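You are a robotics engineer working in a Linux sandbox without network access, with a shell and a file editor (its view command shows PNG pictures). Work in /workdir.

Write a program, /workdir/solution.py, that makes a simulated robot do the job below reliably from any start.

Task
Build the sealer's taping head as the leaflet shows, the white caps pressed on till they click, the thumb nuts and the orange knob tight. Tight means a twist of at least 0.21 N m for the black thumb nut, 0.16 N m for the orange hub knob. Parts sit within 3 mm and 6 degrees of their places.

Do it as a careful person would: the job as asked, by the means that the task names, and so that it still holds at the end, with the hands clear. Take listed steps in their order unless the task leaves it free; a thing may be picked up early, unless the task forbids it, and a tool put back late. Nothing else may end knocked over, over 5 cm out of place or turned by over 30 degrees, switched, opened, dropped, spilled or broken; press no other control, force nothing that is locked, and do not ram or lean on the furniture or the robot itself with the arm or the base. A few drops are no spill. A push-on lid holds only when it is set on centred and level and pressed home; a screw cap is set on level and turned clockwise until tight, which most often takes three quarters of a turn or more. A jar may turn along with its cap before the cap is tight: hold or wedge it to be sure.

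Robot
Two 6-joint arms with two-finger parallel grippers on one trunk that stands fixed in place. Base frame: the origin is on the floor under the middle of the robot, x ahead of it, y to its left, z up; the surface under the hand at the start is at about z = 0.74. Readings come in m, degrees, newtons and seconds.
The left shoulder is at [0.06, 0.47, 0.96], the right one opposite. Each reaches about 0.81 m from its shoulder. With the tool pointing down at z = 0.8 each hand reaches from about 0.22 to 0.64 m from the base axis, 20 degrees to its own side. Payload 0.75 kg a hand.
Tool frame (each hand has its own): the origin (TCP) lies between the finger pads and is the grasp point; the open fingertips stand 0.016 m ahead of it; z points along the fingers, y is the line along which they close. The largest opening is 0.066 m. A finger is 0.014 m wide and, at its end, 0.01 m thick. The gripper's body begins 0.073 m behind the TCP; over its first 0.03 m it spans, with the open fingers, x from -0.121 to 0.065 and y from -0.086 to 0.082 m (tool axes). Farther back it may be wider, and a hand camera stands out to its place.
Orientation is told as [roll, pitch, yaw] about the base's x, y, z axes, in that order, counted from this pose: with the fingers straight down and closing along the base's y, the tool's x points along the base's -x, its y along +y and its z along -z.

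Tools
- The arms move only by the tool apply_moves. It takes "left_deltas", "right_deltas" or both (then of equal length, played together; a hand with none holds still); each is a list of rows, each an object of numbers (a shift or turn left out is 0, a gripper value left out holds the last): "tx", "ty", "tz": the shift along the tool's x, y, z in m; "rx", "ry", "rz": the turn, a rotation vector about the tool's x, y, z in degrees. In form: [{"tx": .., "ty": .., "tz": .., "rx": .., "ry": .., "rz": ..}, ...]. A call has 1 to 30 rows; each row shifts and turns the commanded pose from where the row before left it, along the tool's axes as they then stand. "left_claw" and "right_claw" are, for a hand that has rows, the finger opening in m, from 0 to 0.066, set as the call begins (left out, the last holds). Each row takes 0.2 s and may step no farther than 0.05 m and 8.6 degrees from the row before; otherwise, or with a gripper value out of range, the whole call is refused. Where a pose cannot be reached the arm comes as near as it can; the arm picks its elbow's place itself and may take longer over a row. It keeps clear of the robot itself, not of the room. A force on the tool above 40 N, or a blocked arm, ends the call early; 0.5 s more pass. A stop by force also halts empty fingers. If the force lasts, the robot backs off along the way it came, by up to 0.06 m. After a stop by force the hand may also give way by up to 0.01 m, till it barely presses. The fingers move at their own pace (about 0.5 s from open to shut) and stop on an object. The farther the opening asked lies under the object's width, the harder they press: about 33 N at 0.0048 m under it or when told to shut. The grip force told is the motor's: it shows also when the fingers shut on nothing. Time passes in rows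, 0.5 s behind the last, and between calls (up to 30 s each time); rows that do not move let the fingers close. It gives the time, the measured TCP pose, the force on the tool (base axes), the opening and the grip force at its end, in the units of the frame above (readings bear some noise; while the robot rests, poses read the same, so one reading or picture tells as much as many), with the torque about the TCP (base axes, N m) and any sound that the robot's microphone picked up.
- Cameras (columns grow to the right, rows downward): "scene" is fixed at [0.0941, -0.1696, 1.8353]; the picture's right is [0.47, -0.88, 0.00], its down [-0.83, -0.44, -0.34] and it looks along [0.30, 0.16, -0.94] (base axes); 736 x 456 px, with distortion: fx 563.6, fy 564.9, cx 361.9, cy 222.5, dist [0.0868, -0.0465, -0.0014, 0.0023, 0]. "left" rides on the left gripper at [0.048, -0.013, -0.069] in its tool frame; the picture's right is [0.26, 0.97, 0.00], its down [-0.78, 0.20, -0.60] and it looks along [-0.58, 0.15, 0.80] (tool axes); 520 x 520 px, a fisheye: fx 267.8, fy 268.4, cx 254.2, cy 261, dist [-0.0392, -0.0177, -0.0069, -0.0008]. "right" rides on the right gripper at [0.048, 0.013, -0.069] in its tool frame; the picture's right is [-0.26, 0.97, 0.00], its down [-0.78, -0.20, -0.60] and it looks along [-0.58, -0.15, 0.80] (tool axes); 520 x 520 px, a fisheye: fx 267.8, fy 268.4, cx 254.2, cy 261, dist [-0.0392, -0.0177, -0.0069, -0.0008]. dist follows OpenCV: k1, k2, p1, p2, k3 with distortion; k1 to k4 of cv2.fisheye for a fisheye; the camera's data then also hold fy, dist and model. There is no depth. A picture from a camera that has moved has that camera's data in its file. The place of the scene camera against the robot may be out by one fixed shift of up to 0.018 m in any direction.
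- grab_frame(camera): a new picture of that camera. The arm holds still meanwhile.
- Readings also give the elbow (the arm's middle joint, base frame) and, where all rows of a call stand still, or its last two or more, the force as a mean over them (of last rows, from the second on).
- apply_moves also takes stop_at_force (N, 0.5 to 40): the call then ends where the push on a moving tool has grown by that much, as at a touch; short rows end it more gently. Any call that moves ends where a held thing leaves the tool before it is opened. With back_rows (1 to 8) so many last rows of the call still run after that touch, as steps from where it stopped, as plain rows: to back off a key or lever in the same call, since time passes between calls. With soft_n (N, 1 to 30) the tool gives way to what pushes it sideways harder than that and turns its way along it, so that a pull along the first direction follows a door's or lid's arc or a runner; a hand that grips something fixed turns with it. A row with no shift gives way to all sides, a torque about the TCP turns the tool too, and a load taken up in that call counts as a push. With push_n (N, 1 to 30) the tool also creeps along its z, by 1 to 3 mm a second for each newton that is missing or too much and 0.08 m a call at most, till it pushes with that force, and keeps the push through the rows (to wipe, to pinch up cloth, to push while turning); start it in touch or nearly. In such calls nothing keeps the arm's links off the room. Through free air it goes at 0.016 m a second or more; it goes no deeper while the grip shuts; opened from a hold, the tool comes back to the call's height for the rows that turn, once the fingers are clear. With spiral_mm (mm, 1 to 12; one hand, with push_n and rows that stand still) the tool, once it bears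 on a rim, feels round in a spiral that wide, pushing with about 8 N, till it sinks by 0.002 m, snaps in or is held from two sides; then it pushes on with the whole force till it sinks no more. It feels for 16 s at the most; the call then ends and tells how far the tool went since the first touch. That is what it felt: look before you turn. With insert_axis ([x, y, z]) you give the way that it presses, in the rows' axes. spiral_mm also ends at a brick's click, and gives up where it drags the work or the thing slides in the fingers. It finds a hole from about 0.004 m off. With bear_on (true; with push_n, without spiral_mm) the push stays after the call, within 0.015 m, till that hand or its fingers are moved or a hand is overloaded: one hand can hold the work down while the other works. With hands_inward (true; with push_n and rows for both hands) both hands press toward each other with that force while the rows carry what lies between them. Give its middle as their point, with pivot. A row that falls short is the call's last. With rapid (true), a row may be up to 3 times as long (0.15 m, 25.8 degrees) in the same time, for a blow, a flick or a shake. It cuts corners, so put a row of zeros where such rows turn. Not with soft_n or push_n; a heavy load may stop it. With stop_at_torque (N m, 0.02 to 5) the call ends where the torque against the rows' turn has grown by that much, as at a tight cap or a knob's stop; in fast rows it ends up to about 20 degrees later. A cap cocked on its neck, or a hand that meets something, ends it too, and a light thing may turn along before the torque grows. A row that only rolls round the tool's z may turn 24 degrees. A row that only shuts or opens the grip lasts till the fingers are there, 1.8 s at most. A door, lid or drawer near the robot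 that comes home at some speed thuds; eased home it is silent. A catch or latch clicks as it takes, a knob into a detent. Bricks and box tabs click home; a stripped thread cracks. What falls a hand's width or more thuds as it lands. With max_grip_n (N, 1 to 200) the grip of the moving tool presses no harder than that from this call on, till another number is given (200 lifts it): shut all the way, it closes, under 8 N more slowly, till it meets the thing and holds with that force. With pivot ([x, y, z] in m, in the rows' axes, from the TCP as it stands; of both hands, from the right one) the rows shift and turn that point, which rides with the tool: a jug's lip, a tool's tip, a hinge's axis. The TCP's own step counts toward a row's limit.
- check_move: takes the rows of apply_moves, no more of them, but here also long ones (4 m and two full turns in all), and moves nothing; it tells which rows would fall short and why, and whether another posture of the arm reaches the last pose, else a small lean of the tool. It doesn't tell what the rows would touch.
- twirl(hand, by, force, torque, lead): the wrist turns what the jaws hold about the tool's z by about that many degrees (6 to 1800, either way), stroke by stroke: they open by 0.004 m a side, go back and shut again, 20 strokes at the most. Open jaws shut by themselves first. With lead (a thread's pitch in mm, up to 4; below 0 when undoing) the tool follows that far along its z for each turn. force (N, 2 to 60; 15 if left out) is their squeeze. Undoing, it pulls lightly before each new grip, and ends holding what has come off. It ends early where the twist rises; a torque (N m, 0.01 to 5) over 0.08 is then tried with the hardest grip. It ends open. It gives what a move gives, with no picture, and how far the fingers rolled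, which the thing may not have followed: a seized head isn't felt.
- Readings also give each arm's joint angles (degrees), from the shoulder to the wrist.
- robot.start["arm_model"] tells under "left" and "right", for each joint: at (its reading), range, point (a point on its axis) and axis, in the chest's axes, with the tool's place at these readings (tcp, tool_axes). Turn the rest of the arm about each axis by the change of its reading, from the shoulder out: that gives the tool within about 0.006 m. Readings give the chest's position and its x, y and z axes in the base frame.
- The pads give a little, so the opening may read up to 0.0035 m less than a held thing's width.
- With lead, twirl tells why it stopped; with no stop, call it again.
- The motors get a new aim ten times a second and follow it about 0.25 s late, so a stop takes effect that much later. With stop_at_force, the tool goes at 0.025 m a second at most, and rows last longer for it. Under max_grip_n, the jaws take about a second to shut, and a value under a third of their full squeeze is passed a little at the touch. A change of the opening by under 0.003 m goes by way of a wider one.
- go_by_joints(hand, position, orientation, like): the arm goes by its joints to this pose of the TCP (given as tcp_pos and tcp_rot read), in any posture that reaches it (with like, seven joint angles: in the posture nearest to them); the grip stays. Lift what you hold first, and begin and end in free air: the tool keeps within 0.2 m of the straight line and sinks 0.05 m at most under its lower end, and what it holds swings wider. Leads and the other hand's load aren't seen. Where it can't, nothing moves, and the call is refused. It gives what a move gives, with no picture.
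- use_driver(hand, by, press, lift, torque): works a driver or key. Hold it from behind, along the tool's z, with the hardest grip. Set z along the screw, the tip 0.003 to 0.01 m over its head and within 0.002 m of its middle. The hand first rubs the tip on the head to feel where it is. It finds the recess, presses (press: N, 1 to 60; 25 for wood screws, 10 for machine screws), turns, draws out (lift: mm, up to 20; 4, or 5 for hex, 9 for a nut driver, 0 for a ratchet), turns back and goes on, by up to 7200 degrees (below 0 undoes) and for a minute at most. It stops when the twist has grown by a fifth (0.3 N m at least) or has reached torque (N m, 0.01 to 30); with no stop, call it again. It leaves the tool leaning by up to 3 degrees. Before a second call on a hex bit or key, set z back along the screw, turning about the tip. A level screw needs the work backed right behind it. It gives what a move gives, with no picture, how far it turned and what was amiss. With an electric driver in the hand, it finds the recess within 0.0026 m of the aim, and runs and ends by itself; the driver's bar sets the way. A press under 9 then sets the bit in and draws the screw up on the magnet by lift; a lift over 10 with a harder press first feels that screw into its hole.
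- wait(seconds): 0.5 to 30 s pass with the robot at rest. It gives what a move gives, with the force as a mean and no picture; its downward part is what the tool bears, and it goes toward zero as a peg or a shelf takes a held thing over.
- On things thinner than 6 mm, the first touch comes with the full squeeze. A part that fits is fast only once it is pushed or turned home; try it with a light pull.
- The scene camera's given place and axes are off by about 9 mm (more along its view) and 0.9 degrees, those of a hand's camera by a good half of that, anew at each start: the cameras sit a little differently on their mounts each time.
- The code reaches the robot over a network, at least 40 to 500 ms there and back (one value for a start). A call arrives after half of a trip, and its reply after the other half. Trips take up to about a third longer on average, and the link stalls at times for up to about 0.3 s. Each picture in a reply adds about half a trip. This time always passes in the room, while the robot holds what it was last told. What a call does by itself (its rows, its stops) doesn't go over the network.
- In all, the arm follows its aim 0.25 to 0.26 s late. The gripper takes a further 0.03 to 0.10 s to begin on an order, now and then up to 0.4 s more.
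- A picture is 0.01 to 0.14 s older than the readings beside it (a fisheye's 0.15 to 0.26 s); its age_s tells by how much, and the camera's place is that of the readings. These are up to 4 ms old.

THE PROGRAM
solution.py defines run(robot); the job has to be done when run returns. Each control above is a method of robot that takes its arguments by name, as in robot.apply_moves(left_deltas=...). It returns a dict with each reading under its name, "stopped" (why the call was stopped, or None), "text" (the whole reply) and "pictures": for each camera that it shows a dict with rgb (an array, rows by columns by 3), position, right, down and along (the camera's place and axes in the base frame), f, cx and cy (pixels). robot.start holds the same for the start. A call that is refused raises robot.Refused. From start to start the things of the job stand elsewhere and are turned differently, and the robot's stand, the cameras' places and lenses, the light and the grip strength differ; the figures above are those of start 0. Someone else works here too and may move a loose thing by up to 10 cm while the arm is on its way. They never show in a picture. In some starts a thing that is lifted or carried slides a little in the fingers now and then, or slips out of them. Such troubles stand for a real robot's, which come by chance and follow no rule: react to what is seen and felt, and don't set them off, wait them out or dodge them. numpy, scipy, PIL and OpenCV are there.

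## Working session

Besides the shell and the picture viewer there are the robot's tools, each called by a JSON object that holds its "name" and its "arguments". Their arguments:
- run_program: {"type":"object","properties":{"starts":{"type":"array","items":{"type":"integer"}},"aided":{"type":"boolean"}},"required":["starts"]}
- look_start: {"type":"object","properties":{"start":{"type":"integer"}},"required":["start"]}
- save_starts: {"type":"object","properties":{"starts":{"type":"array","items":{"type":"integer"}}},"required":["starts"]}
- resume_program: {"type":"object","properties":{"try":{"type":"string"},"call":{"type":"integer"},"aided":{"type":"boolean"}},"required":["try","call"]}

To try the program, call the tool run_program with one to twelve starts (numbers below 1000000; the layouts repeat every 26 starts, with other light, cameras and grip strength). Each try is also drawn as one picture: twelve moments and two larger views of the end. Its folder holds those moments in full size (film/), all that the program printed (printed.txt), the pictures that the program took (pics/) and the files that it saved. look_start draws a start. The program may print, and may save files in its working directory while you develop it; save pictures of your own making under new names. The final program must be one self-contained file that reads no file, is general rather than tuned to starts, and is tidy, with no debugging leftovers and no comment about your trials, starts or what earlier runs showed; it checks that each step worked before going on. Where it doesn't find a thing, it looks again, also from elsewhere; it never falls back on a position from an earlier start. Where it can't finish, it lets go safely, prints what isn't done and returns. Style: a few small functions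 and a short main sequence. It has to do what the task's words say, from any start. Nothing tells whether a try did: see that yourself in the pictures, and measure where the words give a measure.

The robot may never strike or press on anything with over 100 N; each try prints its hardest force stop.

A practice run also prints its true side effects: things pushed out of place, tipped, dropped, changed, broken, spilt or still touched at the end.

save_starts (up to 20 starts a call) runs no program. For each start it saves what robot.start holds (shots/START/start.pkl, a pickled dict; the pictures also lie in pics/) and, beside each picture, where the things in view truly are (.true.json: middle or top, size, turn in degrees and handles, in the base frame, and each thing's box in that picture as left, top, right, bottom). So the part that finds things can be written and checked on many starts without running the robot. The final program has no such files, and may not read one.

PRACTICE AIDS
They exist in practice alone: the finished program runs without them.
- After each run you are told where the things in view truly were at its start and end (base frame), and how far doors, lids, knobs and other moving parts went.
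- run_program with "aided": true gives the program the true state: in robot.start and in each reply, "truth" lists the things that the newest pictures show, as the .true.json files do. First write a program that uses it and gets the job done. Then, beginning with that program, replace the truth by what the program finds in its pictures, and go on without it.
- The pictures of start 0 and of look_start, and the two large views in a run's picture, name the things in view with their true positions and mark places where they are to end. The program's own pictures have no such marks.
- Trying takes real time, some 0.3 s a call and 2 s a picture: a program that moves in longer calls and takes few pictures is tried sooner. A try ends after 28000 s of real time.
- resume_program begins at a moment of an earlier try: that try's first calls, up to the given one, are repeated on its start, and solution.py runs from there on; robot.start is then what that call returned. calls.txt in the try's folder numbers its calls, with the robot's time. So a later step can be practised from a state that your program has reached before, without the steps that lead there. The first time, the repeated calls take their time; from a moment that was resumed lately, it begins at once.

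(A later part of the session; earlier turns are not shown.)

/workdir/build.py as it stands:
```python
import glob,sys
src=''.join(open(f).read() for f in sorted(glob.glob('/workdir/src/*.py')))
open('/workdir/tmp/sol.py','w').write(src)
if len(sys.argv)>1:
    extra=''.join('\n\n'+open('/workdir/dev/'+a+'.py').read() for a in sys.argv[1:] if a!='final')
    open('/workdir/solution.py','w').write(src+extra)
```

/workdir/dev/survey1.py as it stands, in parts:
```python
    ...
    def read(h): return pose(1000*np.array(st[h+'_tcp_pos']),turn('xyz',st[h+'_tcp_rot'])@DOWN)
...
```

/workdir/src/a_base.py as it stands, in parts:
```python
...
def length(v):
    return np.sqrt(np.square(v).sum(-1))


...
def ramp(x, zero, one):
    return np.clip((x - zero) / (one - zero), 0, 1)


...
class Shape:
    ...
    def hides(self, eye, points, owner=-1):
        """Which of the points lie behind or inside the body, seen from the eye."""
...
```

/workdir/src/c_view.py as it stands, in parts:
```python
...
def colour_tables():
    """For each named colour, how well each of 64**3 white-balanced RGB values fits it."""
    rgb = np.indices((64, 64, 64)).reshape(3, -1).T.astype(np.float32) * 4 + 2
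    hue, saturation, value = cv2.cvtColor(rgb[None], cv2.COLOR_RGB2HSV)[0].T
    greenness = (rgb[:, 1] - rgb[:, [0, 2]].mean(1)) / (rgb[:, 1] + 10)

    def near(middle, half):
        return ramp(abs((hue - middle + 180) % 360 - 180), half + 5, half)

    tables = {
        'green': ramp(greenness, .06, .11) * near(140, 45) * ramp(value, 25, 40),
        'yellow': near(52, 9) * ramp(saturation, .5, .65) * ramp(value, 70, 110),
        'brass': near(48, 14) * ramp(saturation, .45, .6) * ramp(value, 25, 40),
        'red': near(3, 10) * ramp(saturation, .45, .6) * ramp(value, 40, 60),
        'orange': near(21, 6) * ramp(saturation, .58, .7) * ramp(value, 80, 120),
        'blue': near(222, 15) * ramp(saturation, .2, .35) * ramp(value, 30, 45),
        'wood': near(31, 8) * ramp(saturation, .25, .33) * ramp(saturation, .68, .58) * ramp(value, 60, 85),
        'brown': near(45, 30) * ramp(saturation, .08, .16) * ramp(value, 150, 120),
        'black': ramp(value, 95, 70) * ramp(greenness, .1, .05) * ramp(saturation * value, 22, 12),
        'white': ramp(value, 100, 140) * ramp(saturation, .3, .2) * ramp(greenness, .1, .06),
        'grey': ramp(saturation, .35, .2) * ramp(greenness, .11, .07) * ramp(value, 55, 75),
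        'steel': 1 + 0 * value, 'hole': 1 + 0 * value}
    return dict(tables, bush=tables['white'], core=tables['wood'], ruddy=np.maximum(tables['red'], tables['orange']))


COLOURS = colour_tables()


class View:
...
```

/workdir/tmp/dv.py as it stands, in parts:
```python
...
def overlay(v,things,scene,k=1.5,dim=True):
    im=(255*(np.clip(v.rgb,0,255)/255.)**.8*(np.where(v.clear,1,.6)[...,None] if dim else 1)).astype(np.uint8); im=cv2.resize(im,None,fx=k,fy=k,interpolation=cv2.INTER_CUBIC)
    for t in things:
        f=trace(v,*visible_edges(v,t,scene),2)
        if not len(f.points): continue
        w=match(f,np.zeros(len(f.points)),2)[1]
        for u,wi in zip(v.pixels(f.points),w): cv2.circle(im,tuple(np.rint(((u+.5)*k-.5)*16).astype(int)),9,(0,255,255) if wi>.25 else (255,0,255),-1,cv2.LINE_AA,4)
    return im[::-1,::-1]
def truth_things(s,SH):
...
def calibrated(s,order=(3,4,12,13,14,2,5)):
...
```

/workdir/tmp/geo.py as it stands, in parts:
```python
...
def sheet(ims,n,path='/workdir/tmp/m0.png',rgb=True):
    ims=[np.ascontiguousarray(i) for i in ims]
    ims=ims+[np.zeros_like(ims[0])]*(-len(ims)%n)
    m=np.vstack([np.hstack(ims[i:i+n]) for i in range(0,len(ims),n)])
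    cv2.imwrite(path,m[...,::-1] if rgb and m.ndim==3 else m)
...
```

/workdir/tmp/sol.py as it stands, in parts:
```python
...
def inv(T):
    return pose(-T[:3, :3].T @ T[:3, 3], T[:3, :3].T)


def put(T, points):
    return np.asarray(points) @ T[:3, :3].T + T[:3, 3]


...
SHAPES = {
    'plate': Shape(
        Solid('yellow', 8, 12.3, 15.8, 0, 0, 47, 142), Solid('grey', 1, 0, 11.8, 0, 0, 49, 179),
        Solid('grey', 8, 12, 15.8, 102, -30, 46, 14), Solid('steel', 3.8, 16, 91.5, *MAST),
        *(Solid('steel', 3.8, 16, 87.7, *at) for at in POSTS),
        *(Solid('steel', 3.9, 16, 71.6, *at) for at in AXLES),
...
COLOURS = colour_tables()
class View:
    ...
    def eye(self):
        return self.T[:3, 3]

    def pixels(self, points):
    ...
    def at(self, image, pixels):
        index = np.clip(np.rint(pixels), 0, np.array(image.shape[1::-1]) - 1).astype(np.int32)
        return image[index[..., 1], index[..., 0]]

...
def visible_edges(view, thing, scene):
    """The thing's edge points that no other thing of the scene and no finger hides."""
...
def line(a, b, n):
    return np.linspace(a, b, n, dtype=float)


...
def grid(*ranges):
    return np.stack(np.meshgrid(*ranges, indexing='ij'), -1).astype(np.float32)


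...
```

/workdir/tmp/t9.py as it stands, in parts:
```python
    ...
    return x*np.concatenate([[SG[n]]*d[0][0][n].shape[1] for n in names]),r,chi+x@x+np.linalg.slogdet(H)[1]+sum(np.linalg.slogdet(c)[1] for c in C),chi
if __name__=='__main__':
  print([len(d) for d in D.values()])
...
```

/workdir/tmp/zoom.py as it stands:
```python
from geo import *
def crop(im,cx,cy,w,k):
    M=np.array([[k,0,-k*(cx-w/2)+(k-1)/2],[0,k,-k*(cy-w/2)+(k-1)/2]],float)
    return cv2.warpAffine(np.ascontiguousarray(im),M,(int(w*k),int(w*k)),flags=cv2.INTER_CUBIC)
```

```bash
cd /workdir/tmp; cat >> dv.py <<'E'
def orth(V,x0,x1,y0,y1,z,res=1.,q=None):
    P=grid(np.arange(x1,x0,-res),np.arange(y1,y0,-res),[z])[:,:,0]; A=[]
    for v in V:
        u=v.pixels(P); im=cv2.remap(v.rgb,u.astype(np.float32),None,cv2.INTER_LINEAR); d=length(P-v.eye); ok=(v.at(v.clear,u)>0)&(d<1.6*(v.eye[2]-z))
        im[~ok]=np.nan; A.append(im)
    import warnings; warnings.simplefilter('ignore')
    return np.nan_to_num(np.nanmedian(A,0)).clip(0,255).astype(np.uint8)
E
rm m0.png; python3 - <<'E'
from dv import *
ims=[]
for s in (5,13,17,22):
    V,plate,M=calibrated(s); im=orth(V,200,900,-760,700,750,1.5)
    for x in range(200,900,100): cv2.line(im,(0,int((900-x)/1.5)),(8,int((900-x)/1.5)),(255,255,255)); cv2.putText(im,str(x),(10,int((900-x)/1.5)),0,.35,(255,255,255))
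    for y in range(-700,700,100): cv2.line(im,(int((700-y)/1.5),0),(int((700-y)/1.5),8),(255,0,0)); cv2.putText(im,str(y),(int((700-y)/1.5),18),0,.35,(255,0,0))
    ims.append(im)
sheet(ims,2)
E
```

```text
(no output)
```

View /workdir/tmp/m0.png

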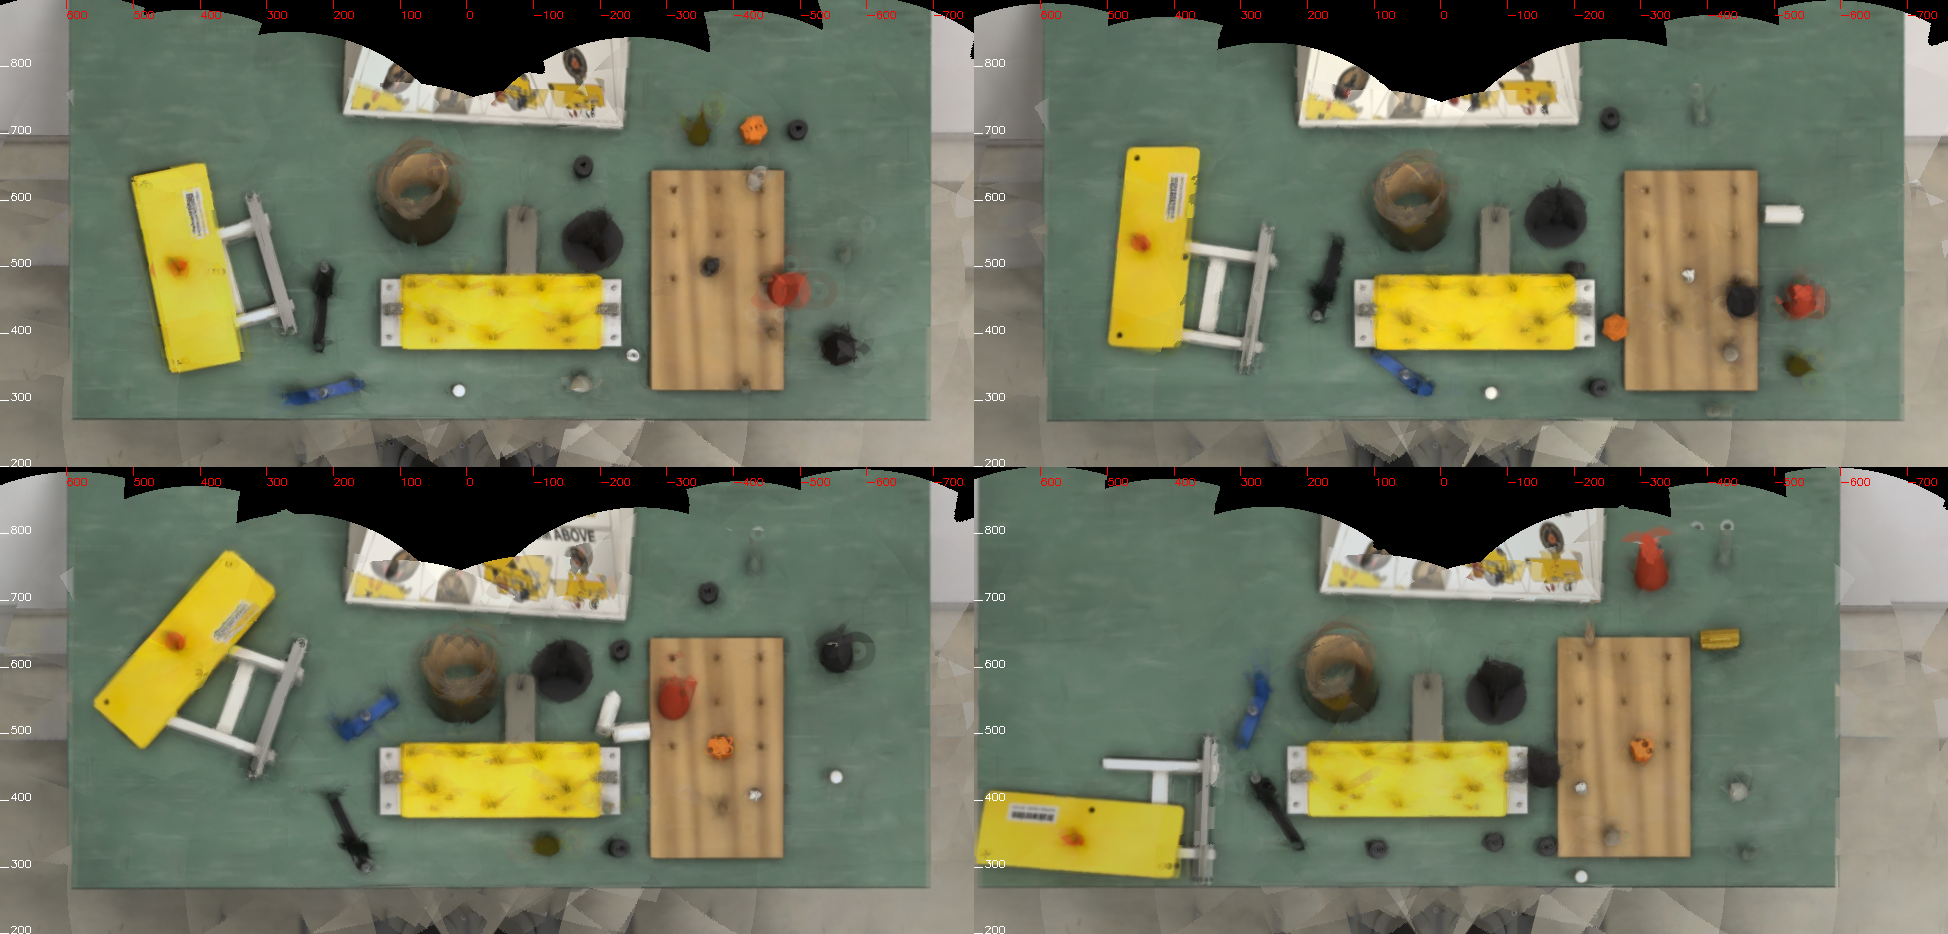

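```bash
cd /workdir/tmp; rm m0.png; cat > t13.py <<'E'
from dv import *
names=['yellow','brass','red','orange','blue','wood','brown','black','white','grey','green']
def volume(V,step=3):
    P=grid(np.arange(240,860,step),np.arange(-760,760,step),np.arange(744,806,6))
    tot=np.zeros(P.shape[:3],np.float32); acc=np.zeros(P.shape[:3]+(len(names),),np.float32); LUT=np.stack([COLOURS[n] for n in names],1).astype(np.float32)
    for v in V:
        sel=(length(P[:,:,0]-v.eye)<480)&(v.at(v.clear,v.pixels(P[:,:,0]))>0); Q=P[sel]; u=v.pixels(Q); w=v.at(v.clear,u)*(300/length(Q-v.eye.astype(np.float32)))**2
        tot[sel]+=w; acc[sel]+=LUT[v.at(v.code,u)]*w[...,None]
    return acc/(tot[...,None]+.2),tot
if __name__=='__main__':
  ims=[]
  for s in map(int,sys.argv[1:]):
    V,plate,M=calibrated(s); V=[v for k,v in enumerate(V) if k%16!=15]; t0=time.time(); A,tot=volume(V); print(time.time()-t0)
    m=A.max(2)[::-1,::-1]; g=lambda n: m[...,names.index(n)]
    ims+=[np.dstack([g('red'),g('brass'),g('blue')]),np.dstack([g('orange'),g('wood'),g('brown')]),np.dstack([g('black'),g('white'),g('grey')]),np.dstack([(1-A[...,10]-A[...,5]).max(2)[::-1,::-1]]*3)]
  sheet([cv2.resize((255*i.clip(0,1)**2).astype(np.uint8),None,fx=1.5,fy=1.5) for i in ims],2)
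E
python3 t13.py 13 17
```

```text
1.4340698719024658
1.3521530628204346
```

View /workdir/tmp/m0.png

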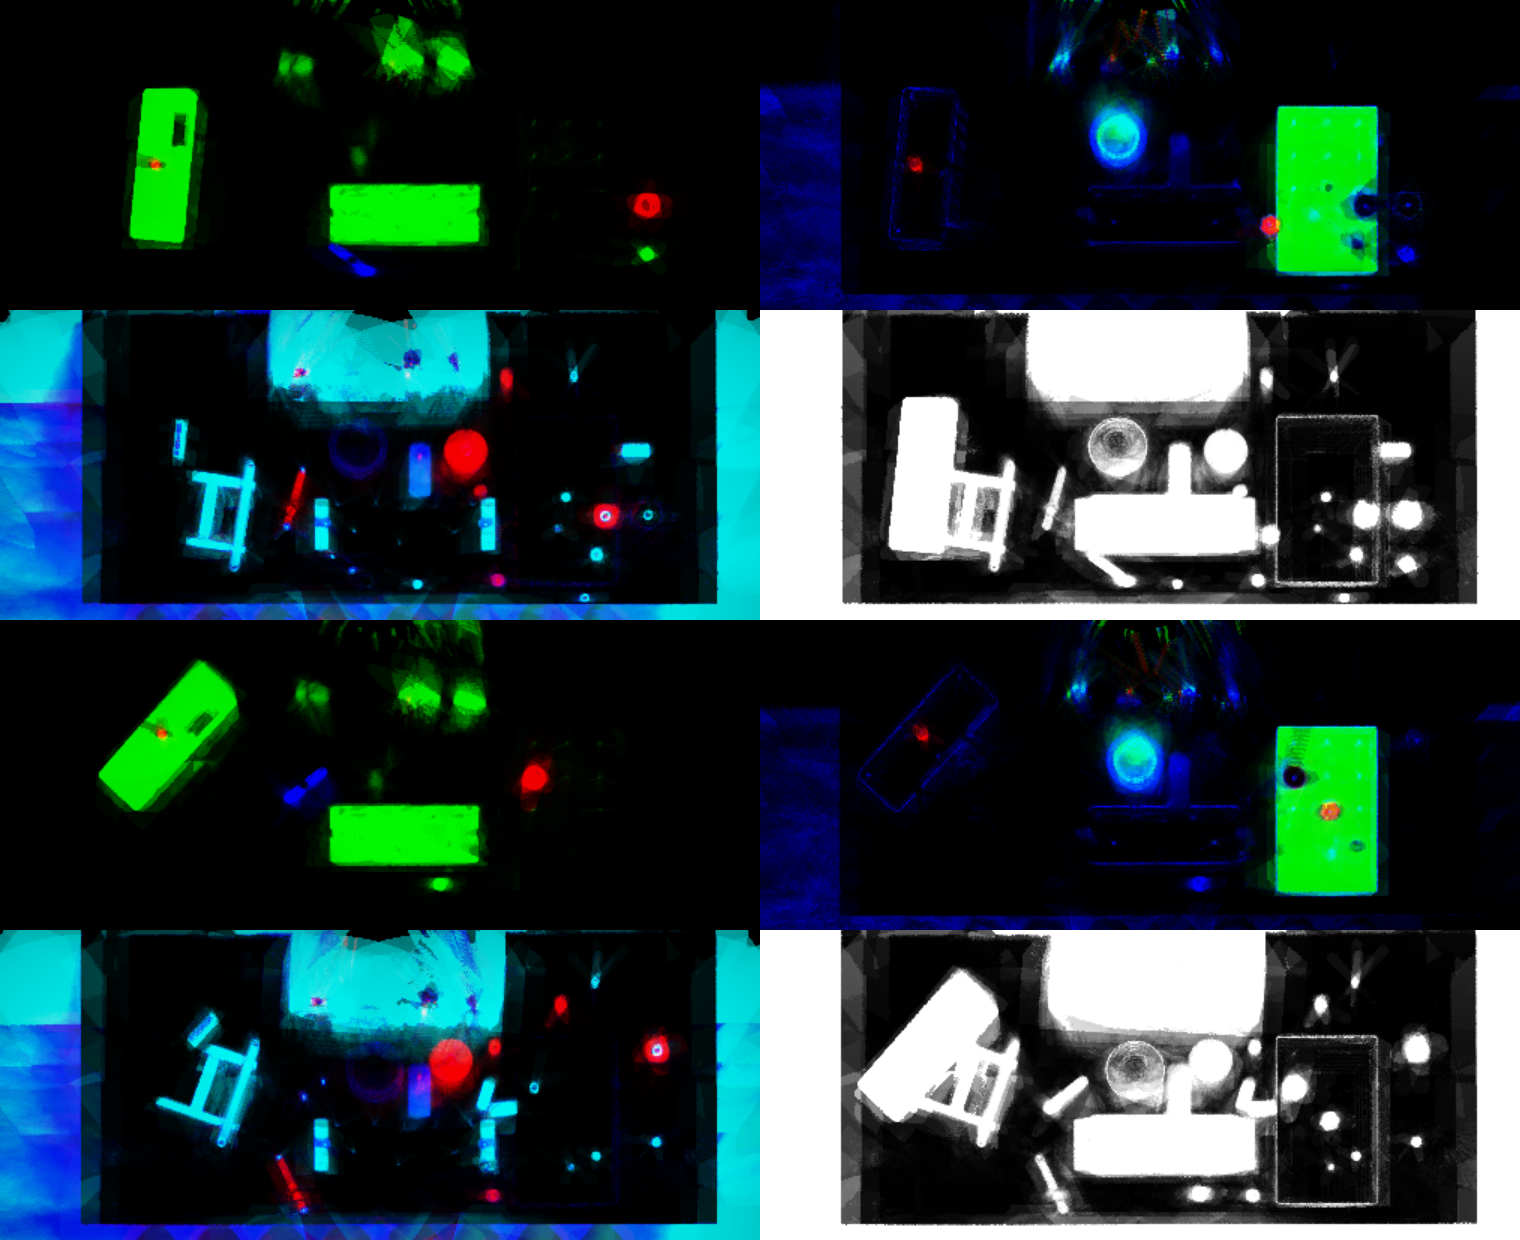

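```bash
cd /workdir/tmp; rm m0.png; cat > t14.py <<'E'
from dv import *
rng=np.random.default_rng(0); S={}
for s in (5,6,13,14,16,17,18,19,20,21,22,24):
    V,plate,M=calibrated(s); T=truth_things(s,SHAPES); out=pickle.load(open('c9a.pkl' if s<18 else 'c9b.pkl','rb'))
    for t in T: t.T=plate.T@inv(out[s][0])@t.T
    for v in V[1:8]+V[11:15]+V[17:24]+V[27:31]:
        for t in T+[plate]:
            if length(t.centre-v.eye)>420: continue
            p,n,c,o=visible_edges(v,t,T+[plate]); k=o&(rng.random(len(o))<.3)
            for side in(-1,1):
                u=v.pixels(p[k]+side*3*n[k]); rgb=v.at(v.rgb,u)
                for col in set(c[k]):
                    if side<0: S.setdefault(t.kind+':'+col,[]).append(rgb[c[k]==col])
        P=np.c_[rng.uniform(280,680,300),rng.uniform(-580,580,300),np.full(300,740)]+(0,plate.T[1,3],0)
        ok=(v.at(v.clear,v.pixels(P))>0)&(length(P-v.eye)<420)
        for t in T+[plate]: ok&=~t.shape.hides(put(inv(t.T),v.eye),put(inv(t.T),P))
        y=P[:,1]-plate.T[1,3]; b=(abs(y+325)<95)&(abs(P[:,0]-480)<160); nb=(abs(y+325)>115)|(abs(P[:,0]-480)>180)
        S.setdefault('table',[]).append(v.at(v.rgb,v.pixels(P[ok&nb&(y<250)]))); S.setdefault('board',[]).append(v.at(v.rgb,v.pixels(P[ok&b])))
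S={k:np.vstack(v) for k,v in S.items()}; pickle.dump(S,open('cols.pkl','wb'))
E
python3 t14.py; cat > t15.py <<'E'
from dv import *
S=pickle.load(open('cols.pkl','rb')); ims=[]
for k in sorted(S):
    c=S[k]
    if len(c)<300 or k in('blue arm:steel','black arm:steel','plate:steel'): continue
    code=np.minimum(c/4,63).astype(int)@(4096,64,1); print('%-20s'%k,len(c),' '.join('%s %.2f'%(n,COLOURS[n][code].mean()) for n in COLOURS if n not in('steel','hole','bush','core','ruddy') and COLOURS[n][code].mean()>.04))
    if not any(w in k for w in('black','table','board','tube','link','white','cap','roll:','brass','blue')): continue
    c=c[np.random.default_rng(0).permutation(len(c))[:4000]]; m=c.mean(1)+5
    a=(c[:,0]-c[:,2])/m; b=(c[:,1]-c[:,[0,2]].mean(1))/m
    im=np.full((240,480,3),255,np.uint8)
    for g in(-.4,-.2,0,.2,.4,.6,.8): cv2.line(im,(int(90+g*150),0),(int(90+g*150),240),(200,200,200) if g else (255,0,0))
    for g in(-.1,0,.1,.2,.3): cv2.line(im,(0,int(170-g*400)),(480,int(170-g*400)),(200,200,200) if g else (255,0,0))
    for g in range(0,250,50): cv2.line(im,(240+g,0),(240+g,240),(200,200,255))
    for x,y,z in zip(a,b,m): cv2.circle(im,(int(np.clip(90+x*150,0,238)),int(170-y*400)),0,(0,0,0)); cv2.circle(im,(int(240+z),int(170-y*400)),0,(0,0,160))
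    cv2.putText(im,k,(5,232),0,.55,(200,0,0)); im[-1]=im[:,-1]=0; ims.append(im)
sheet(ims,3)
E
python3 t15.py
```

```text
black arm:black      4561 green 0.15 brown 0.10 black 0.49 grey 0.07
black arm:hole       884 brown 0.11 black 0.79
black roller:black   1017 brown 0.28 black 0.85 grey 0.07
black roller:bush    485 white 0.97 grey 1.00
blue arm:blue        4328 blue 0.97
blue arm:hole        935 blue 0.93
board                2213 brass 0.05 wood 0.92 brown 0.08
brass roller:brass   1595 yellow 0.30 brass 0.84 brown 0.67
brass roller:hole    358 yellow 0.06 brass 0.53 brown 0.96
cap:white            1992 brown 0.13 black 0.05 white 0.77 grey 0.91
cover:bush           301 brown 0.04 white 0.86 grey 0.96
cover:hole           443 yellow 0.30 brass 0.81 brown 0.85
cover:ruddy          559 red 0.53 orange 0.70
cover:yellow         1287 yellow 0.94 brass 0.97
hub:black            10510 green 0.04 brown 0.16 black 0.87 grey 0.07
hub:hole             941 brown 0.14 black 0.92
link:grey            2653 green 0.10 white 0.76 grey 0.88
link:hole            1018 green 0.22 brown 0.27 black 0.34 white 0.05 grey 0.38
plate:grey           5373 yellow 0.04 brass 0.04 brown 0.25 white 0.63 grey 0.89
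plate:yellow         6694 yellow 0.94 brass 0.96
red roller:bush      581 white 0.99 grey 1.00
red roller:hole      316 wood 0.08 brown 0.96 black 0.16 white 0.04 grey 0.53
red roller:red       1108 red 0.96 orange 0.14 brown 0.16
roll:brown           5422 green 0.24 wood 0.15 brown 0.60 white 0.04 grey 0.23
roll:core            2456 brass 0.04 wood 0.84 brown 0.32
roll:hole            2376 green 0.08 brass 0.15 wood 0.74 brown 0.44
table                8478 green 0.90 grey 0.06
tube:hole            1062 brown 0.36 black 0.44 white 0.18 grey 0.70
tube:steel           4555 green 0.27 wood 0.14 brown 0.18 white 0.32 grey 0.45
white roller:hole    533 brown 0.75 black 0.42 white 0.12 grey 0.74
white roller:white   2435 brown 0.20 white 0.73 grey 0.91
```

View /workdir/tmp/m0.png

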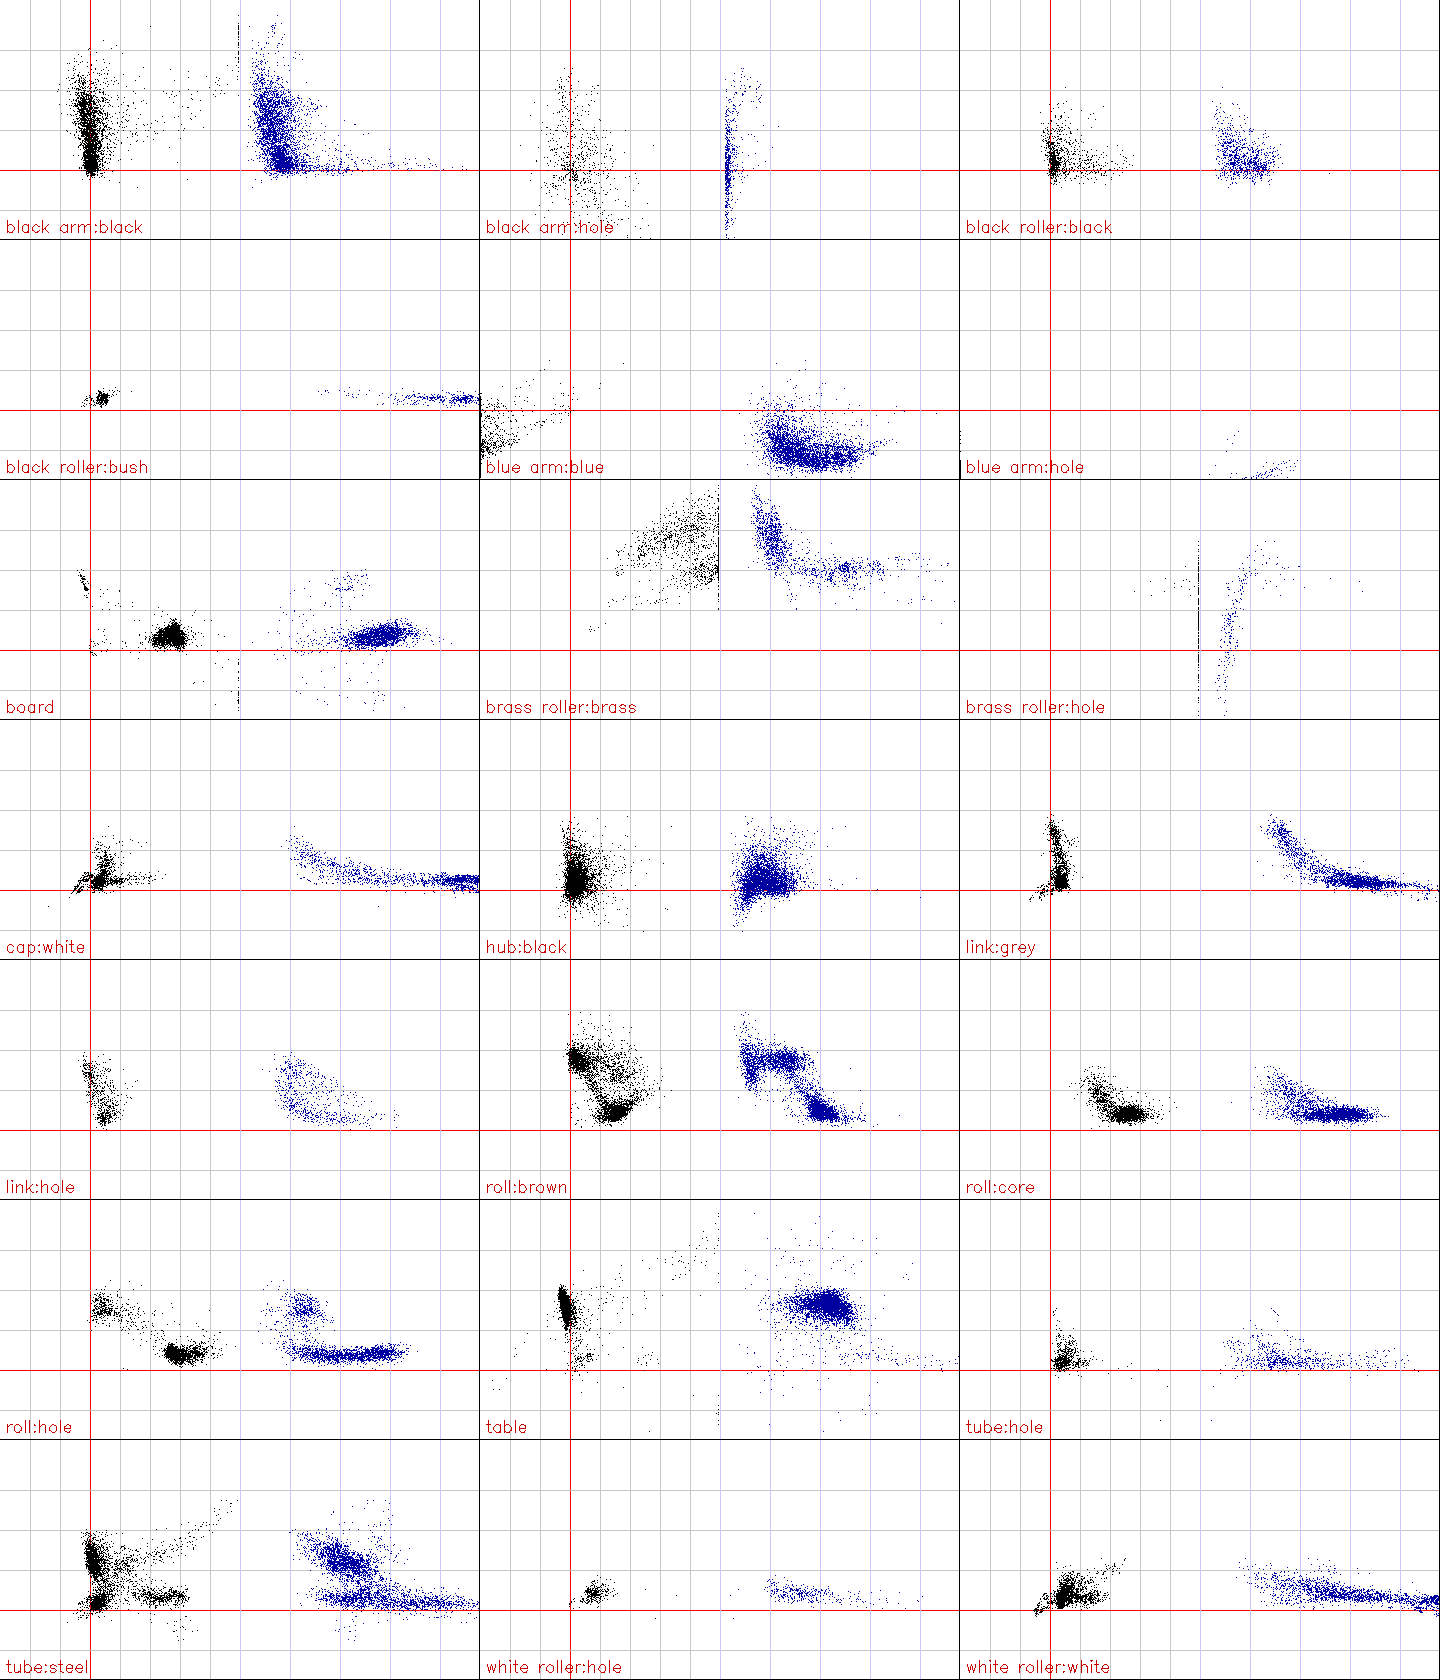

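```bash
cd /workdir; python3 - <<'E'
s=open('src/c_view.py').read()
a=s.index("    hue, saturation, value = cv2.cvtColor(rgb[None]"); b=s.index("COLOURS = colour_tables()")
s=s[:a]+'''    hue, saturation, value = cv2.cvtColor(rgb[None], cv2.COLOR_RGB2HSV)[0].T
    light = rgb.mean(1) + 5
    warmth, greenness = (rgb[:, 0] - rgb[:, 2]) / light, (rgb[:, 1] - rgb[:, ::2].mean(1)) / light
    dark, neutral = ramp(light, 62, 48), ramp(greenness, .12, .08)

    def near(middle, half):
        return ramp(abs((hue - middle + 180) % 360 - 180), half + 5, half)

    tables = {
        'green': ramp(abs(warmth + .02), .16, .1) * (1 - neutral) * (1 - dark),
        'yellow': near(52, 9) * ramp(saturation, .5, .65) * ramp(value, 70, 110),
        'brass': near(50, 16) * ramp(saturation, .4, .52) * ramp(value, 25, 40),
        'red': near(3, 10) * ramp(saturation, .45, .6) * ramp(value, 40, 60),
        'orange': near(21, 6) * ramp(saturation, .58, .7) * ramp(value, 80, 120),
        'blue': near(222, 15) * ramp(saturation, .2, .35) * ramp(value, 30, 45),
        'wood': near(31, 8) * ramp(saturation, .25, .33) * ramp(saturation, .68, .58) * ramp(value, 60, 85),
        'brown': np.maximum(ramp(warmth, .05, .14) * ramp(light, 150, 125), dark) * ramp(abs(warmth - .2), .45, .35),
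        'black': np.maximum(ramp(light, 100, 80) * neutral, dark) * ramp(abs(warmth) * light, 24, 14),
        'white': ramp(light, 70, 110) * ramp(abs(warmth), .42, .3) * neutral,
        'grey': ramp(light, 55, 75) * ramp(abs(warmth), .35, .22) * neutral,
        'steel': 1 + 0 * value, 'hole': 1 + 0 * value}
    return dict(tables, bush=tables['white'], core=tables['wood'], ruddy=np.maximum(tables['red'], tables['orange']))


'''+s[b:]
open('src/c_view.py','w').write(s)
E
python3 build.py; cd tmp; rm m0.png; python3 - <<'E'
from dv import *
V,plate,M=calibrated(17); ims=[]
for k in (20,26,13):
    im=np.ascontiguousarray(overlay(V[k],[],[],1.4))
    for g in range(0,520,40):
        c=int((519.5-g)*1.4); cv2.putText(im,str(g),(c,12),0,.35,(255,0,0)); cv2.putText(im,str(g),(0,c),0,.35,(255,0,0))
        for h in range(0,520,40): cv2.circle(im,(c,int((519.5-h)*1.4)),1,(255,0,0),-1)
    ims.append(im)
sheet(ims,3)
E
```

```text
(no output)
```

View /workdir/tmp/m0.png

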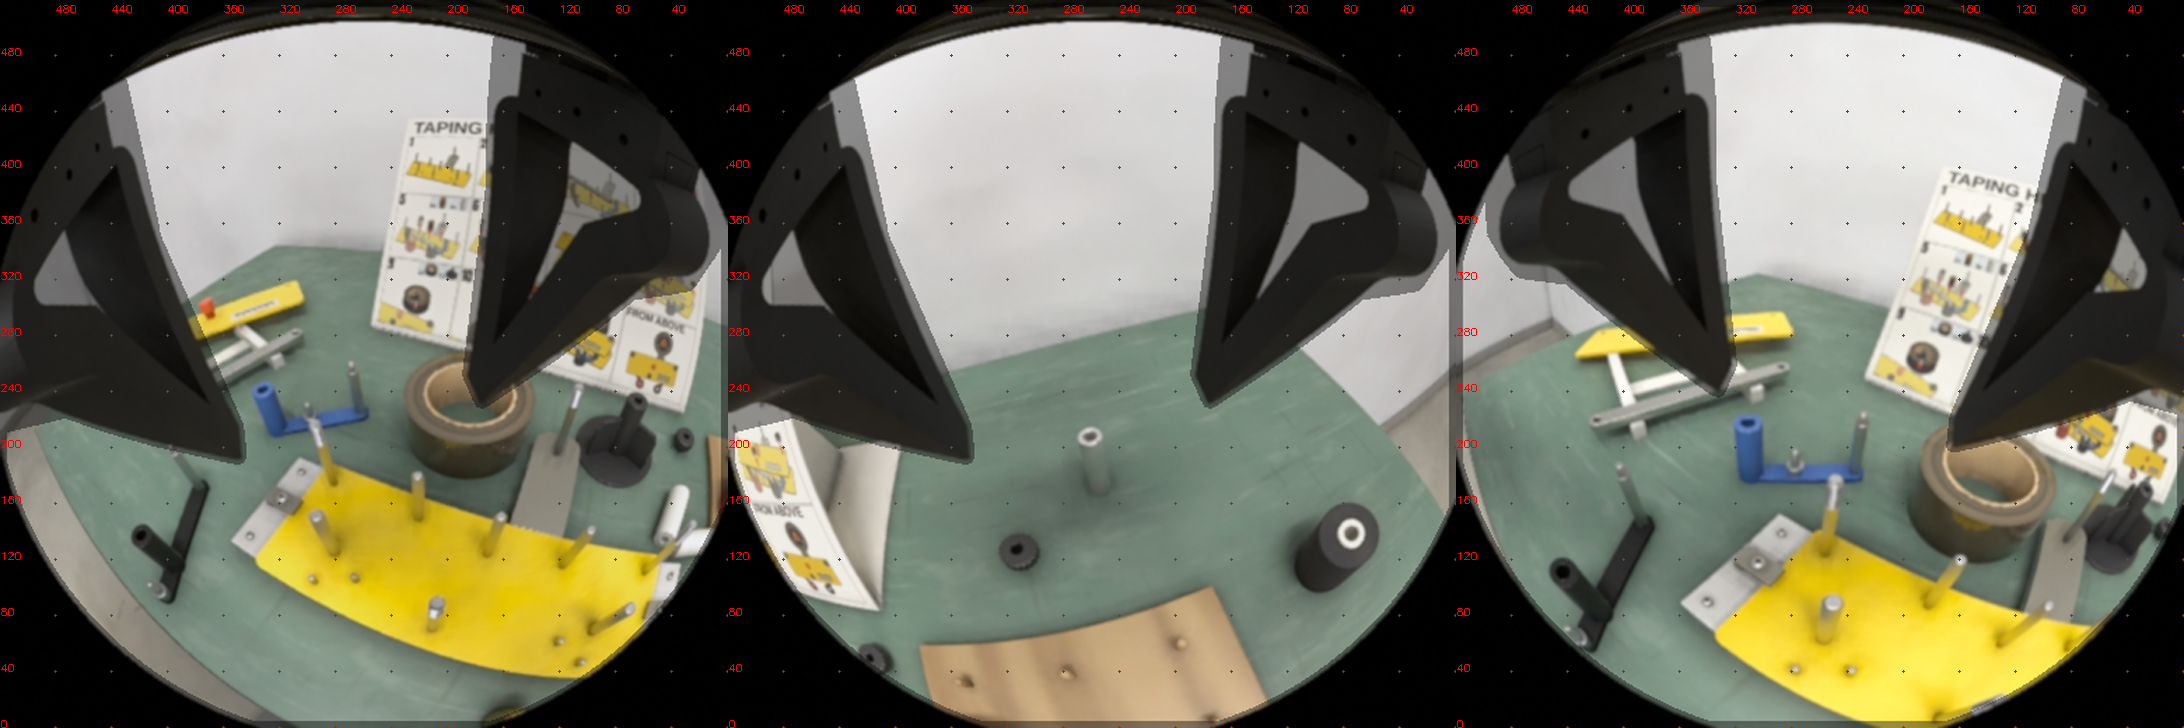

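```bash
cd /workdir/tmp; cat >> dv.py <<'E'
def tri(obs,z=None):
    f=lambda p: np.concatenate([v.pixels(np.array([p[0],p[1],z or p[2]]))-u for v,u in obs]+[[p[2]*1e-6]])
    r=least_squares(f,(600.,10,800),diff_step=1e-3); return r.x,abs(r.fun).max()
E
python3 - <<'E'
from dv import *
V,plate,M=calibrated(17)
print(tri([(V[20],(228,433.8)),(V[13],(170.2,399.5))]))
print(tri([(V[20],(253.8,286.6)),(V[13],(227.4,249.5))]))
print(tri([(V[20],(30.2,226.6)),(V[26],(411,83.8))]))
print(tri([(V[26],(396.6,200))],742))
E
```

```text
(array([ 840.36,  165.03, 1002.97]), np.float64(0.62982177734375))
(array([705.76, 182.2 , 740.92]), np.float64(0.15725097656252274))
(array([ 674.47, -239.28,  748.13]), np.float64(0.7537780761718693))
(array([ 853.89, -247.88,   -0.  ]), np.float64(2.4414062522737368e-05))
```

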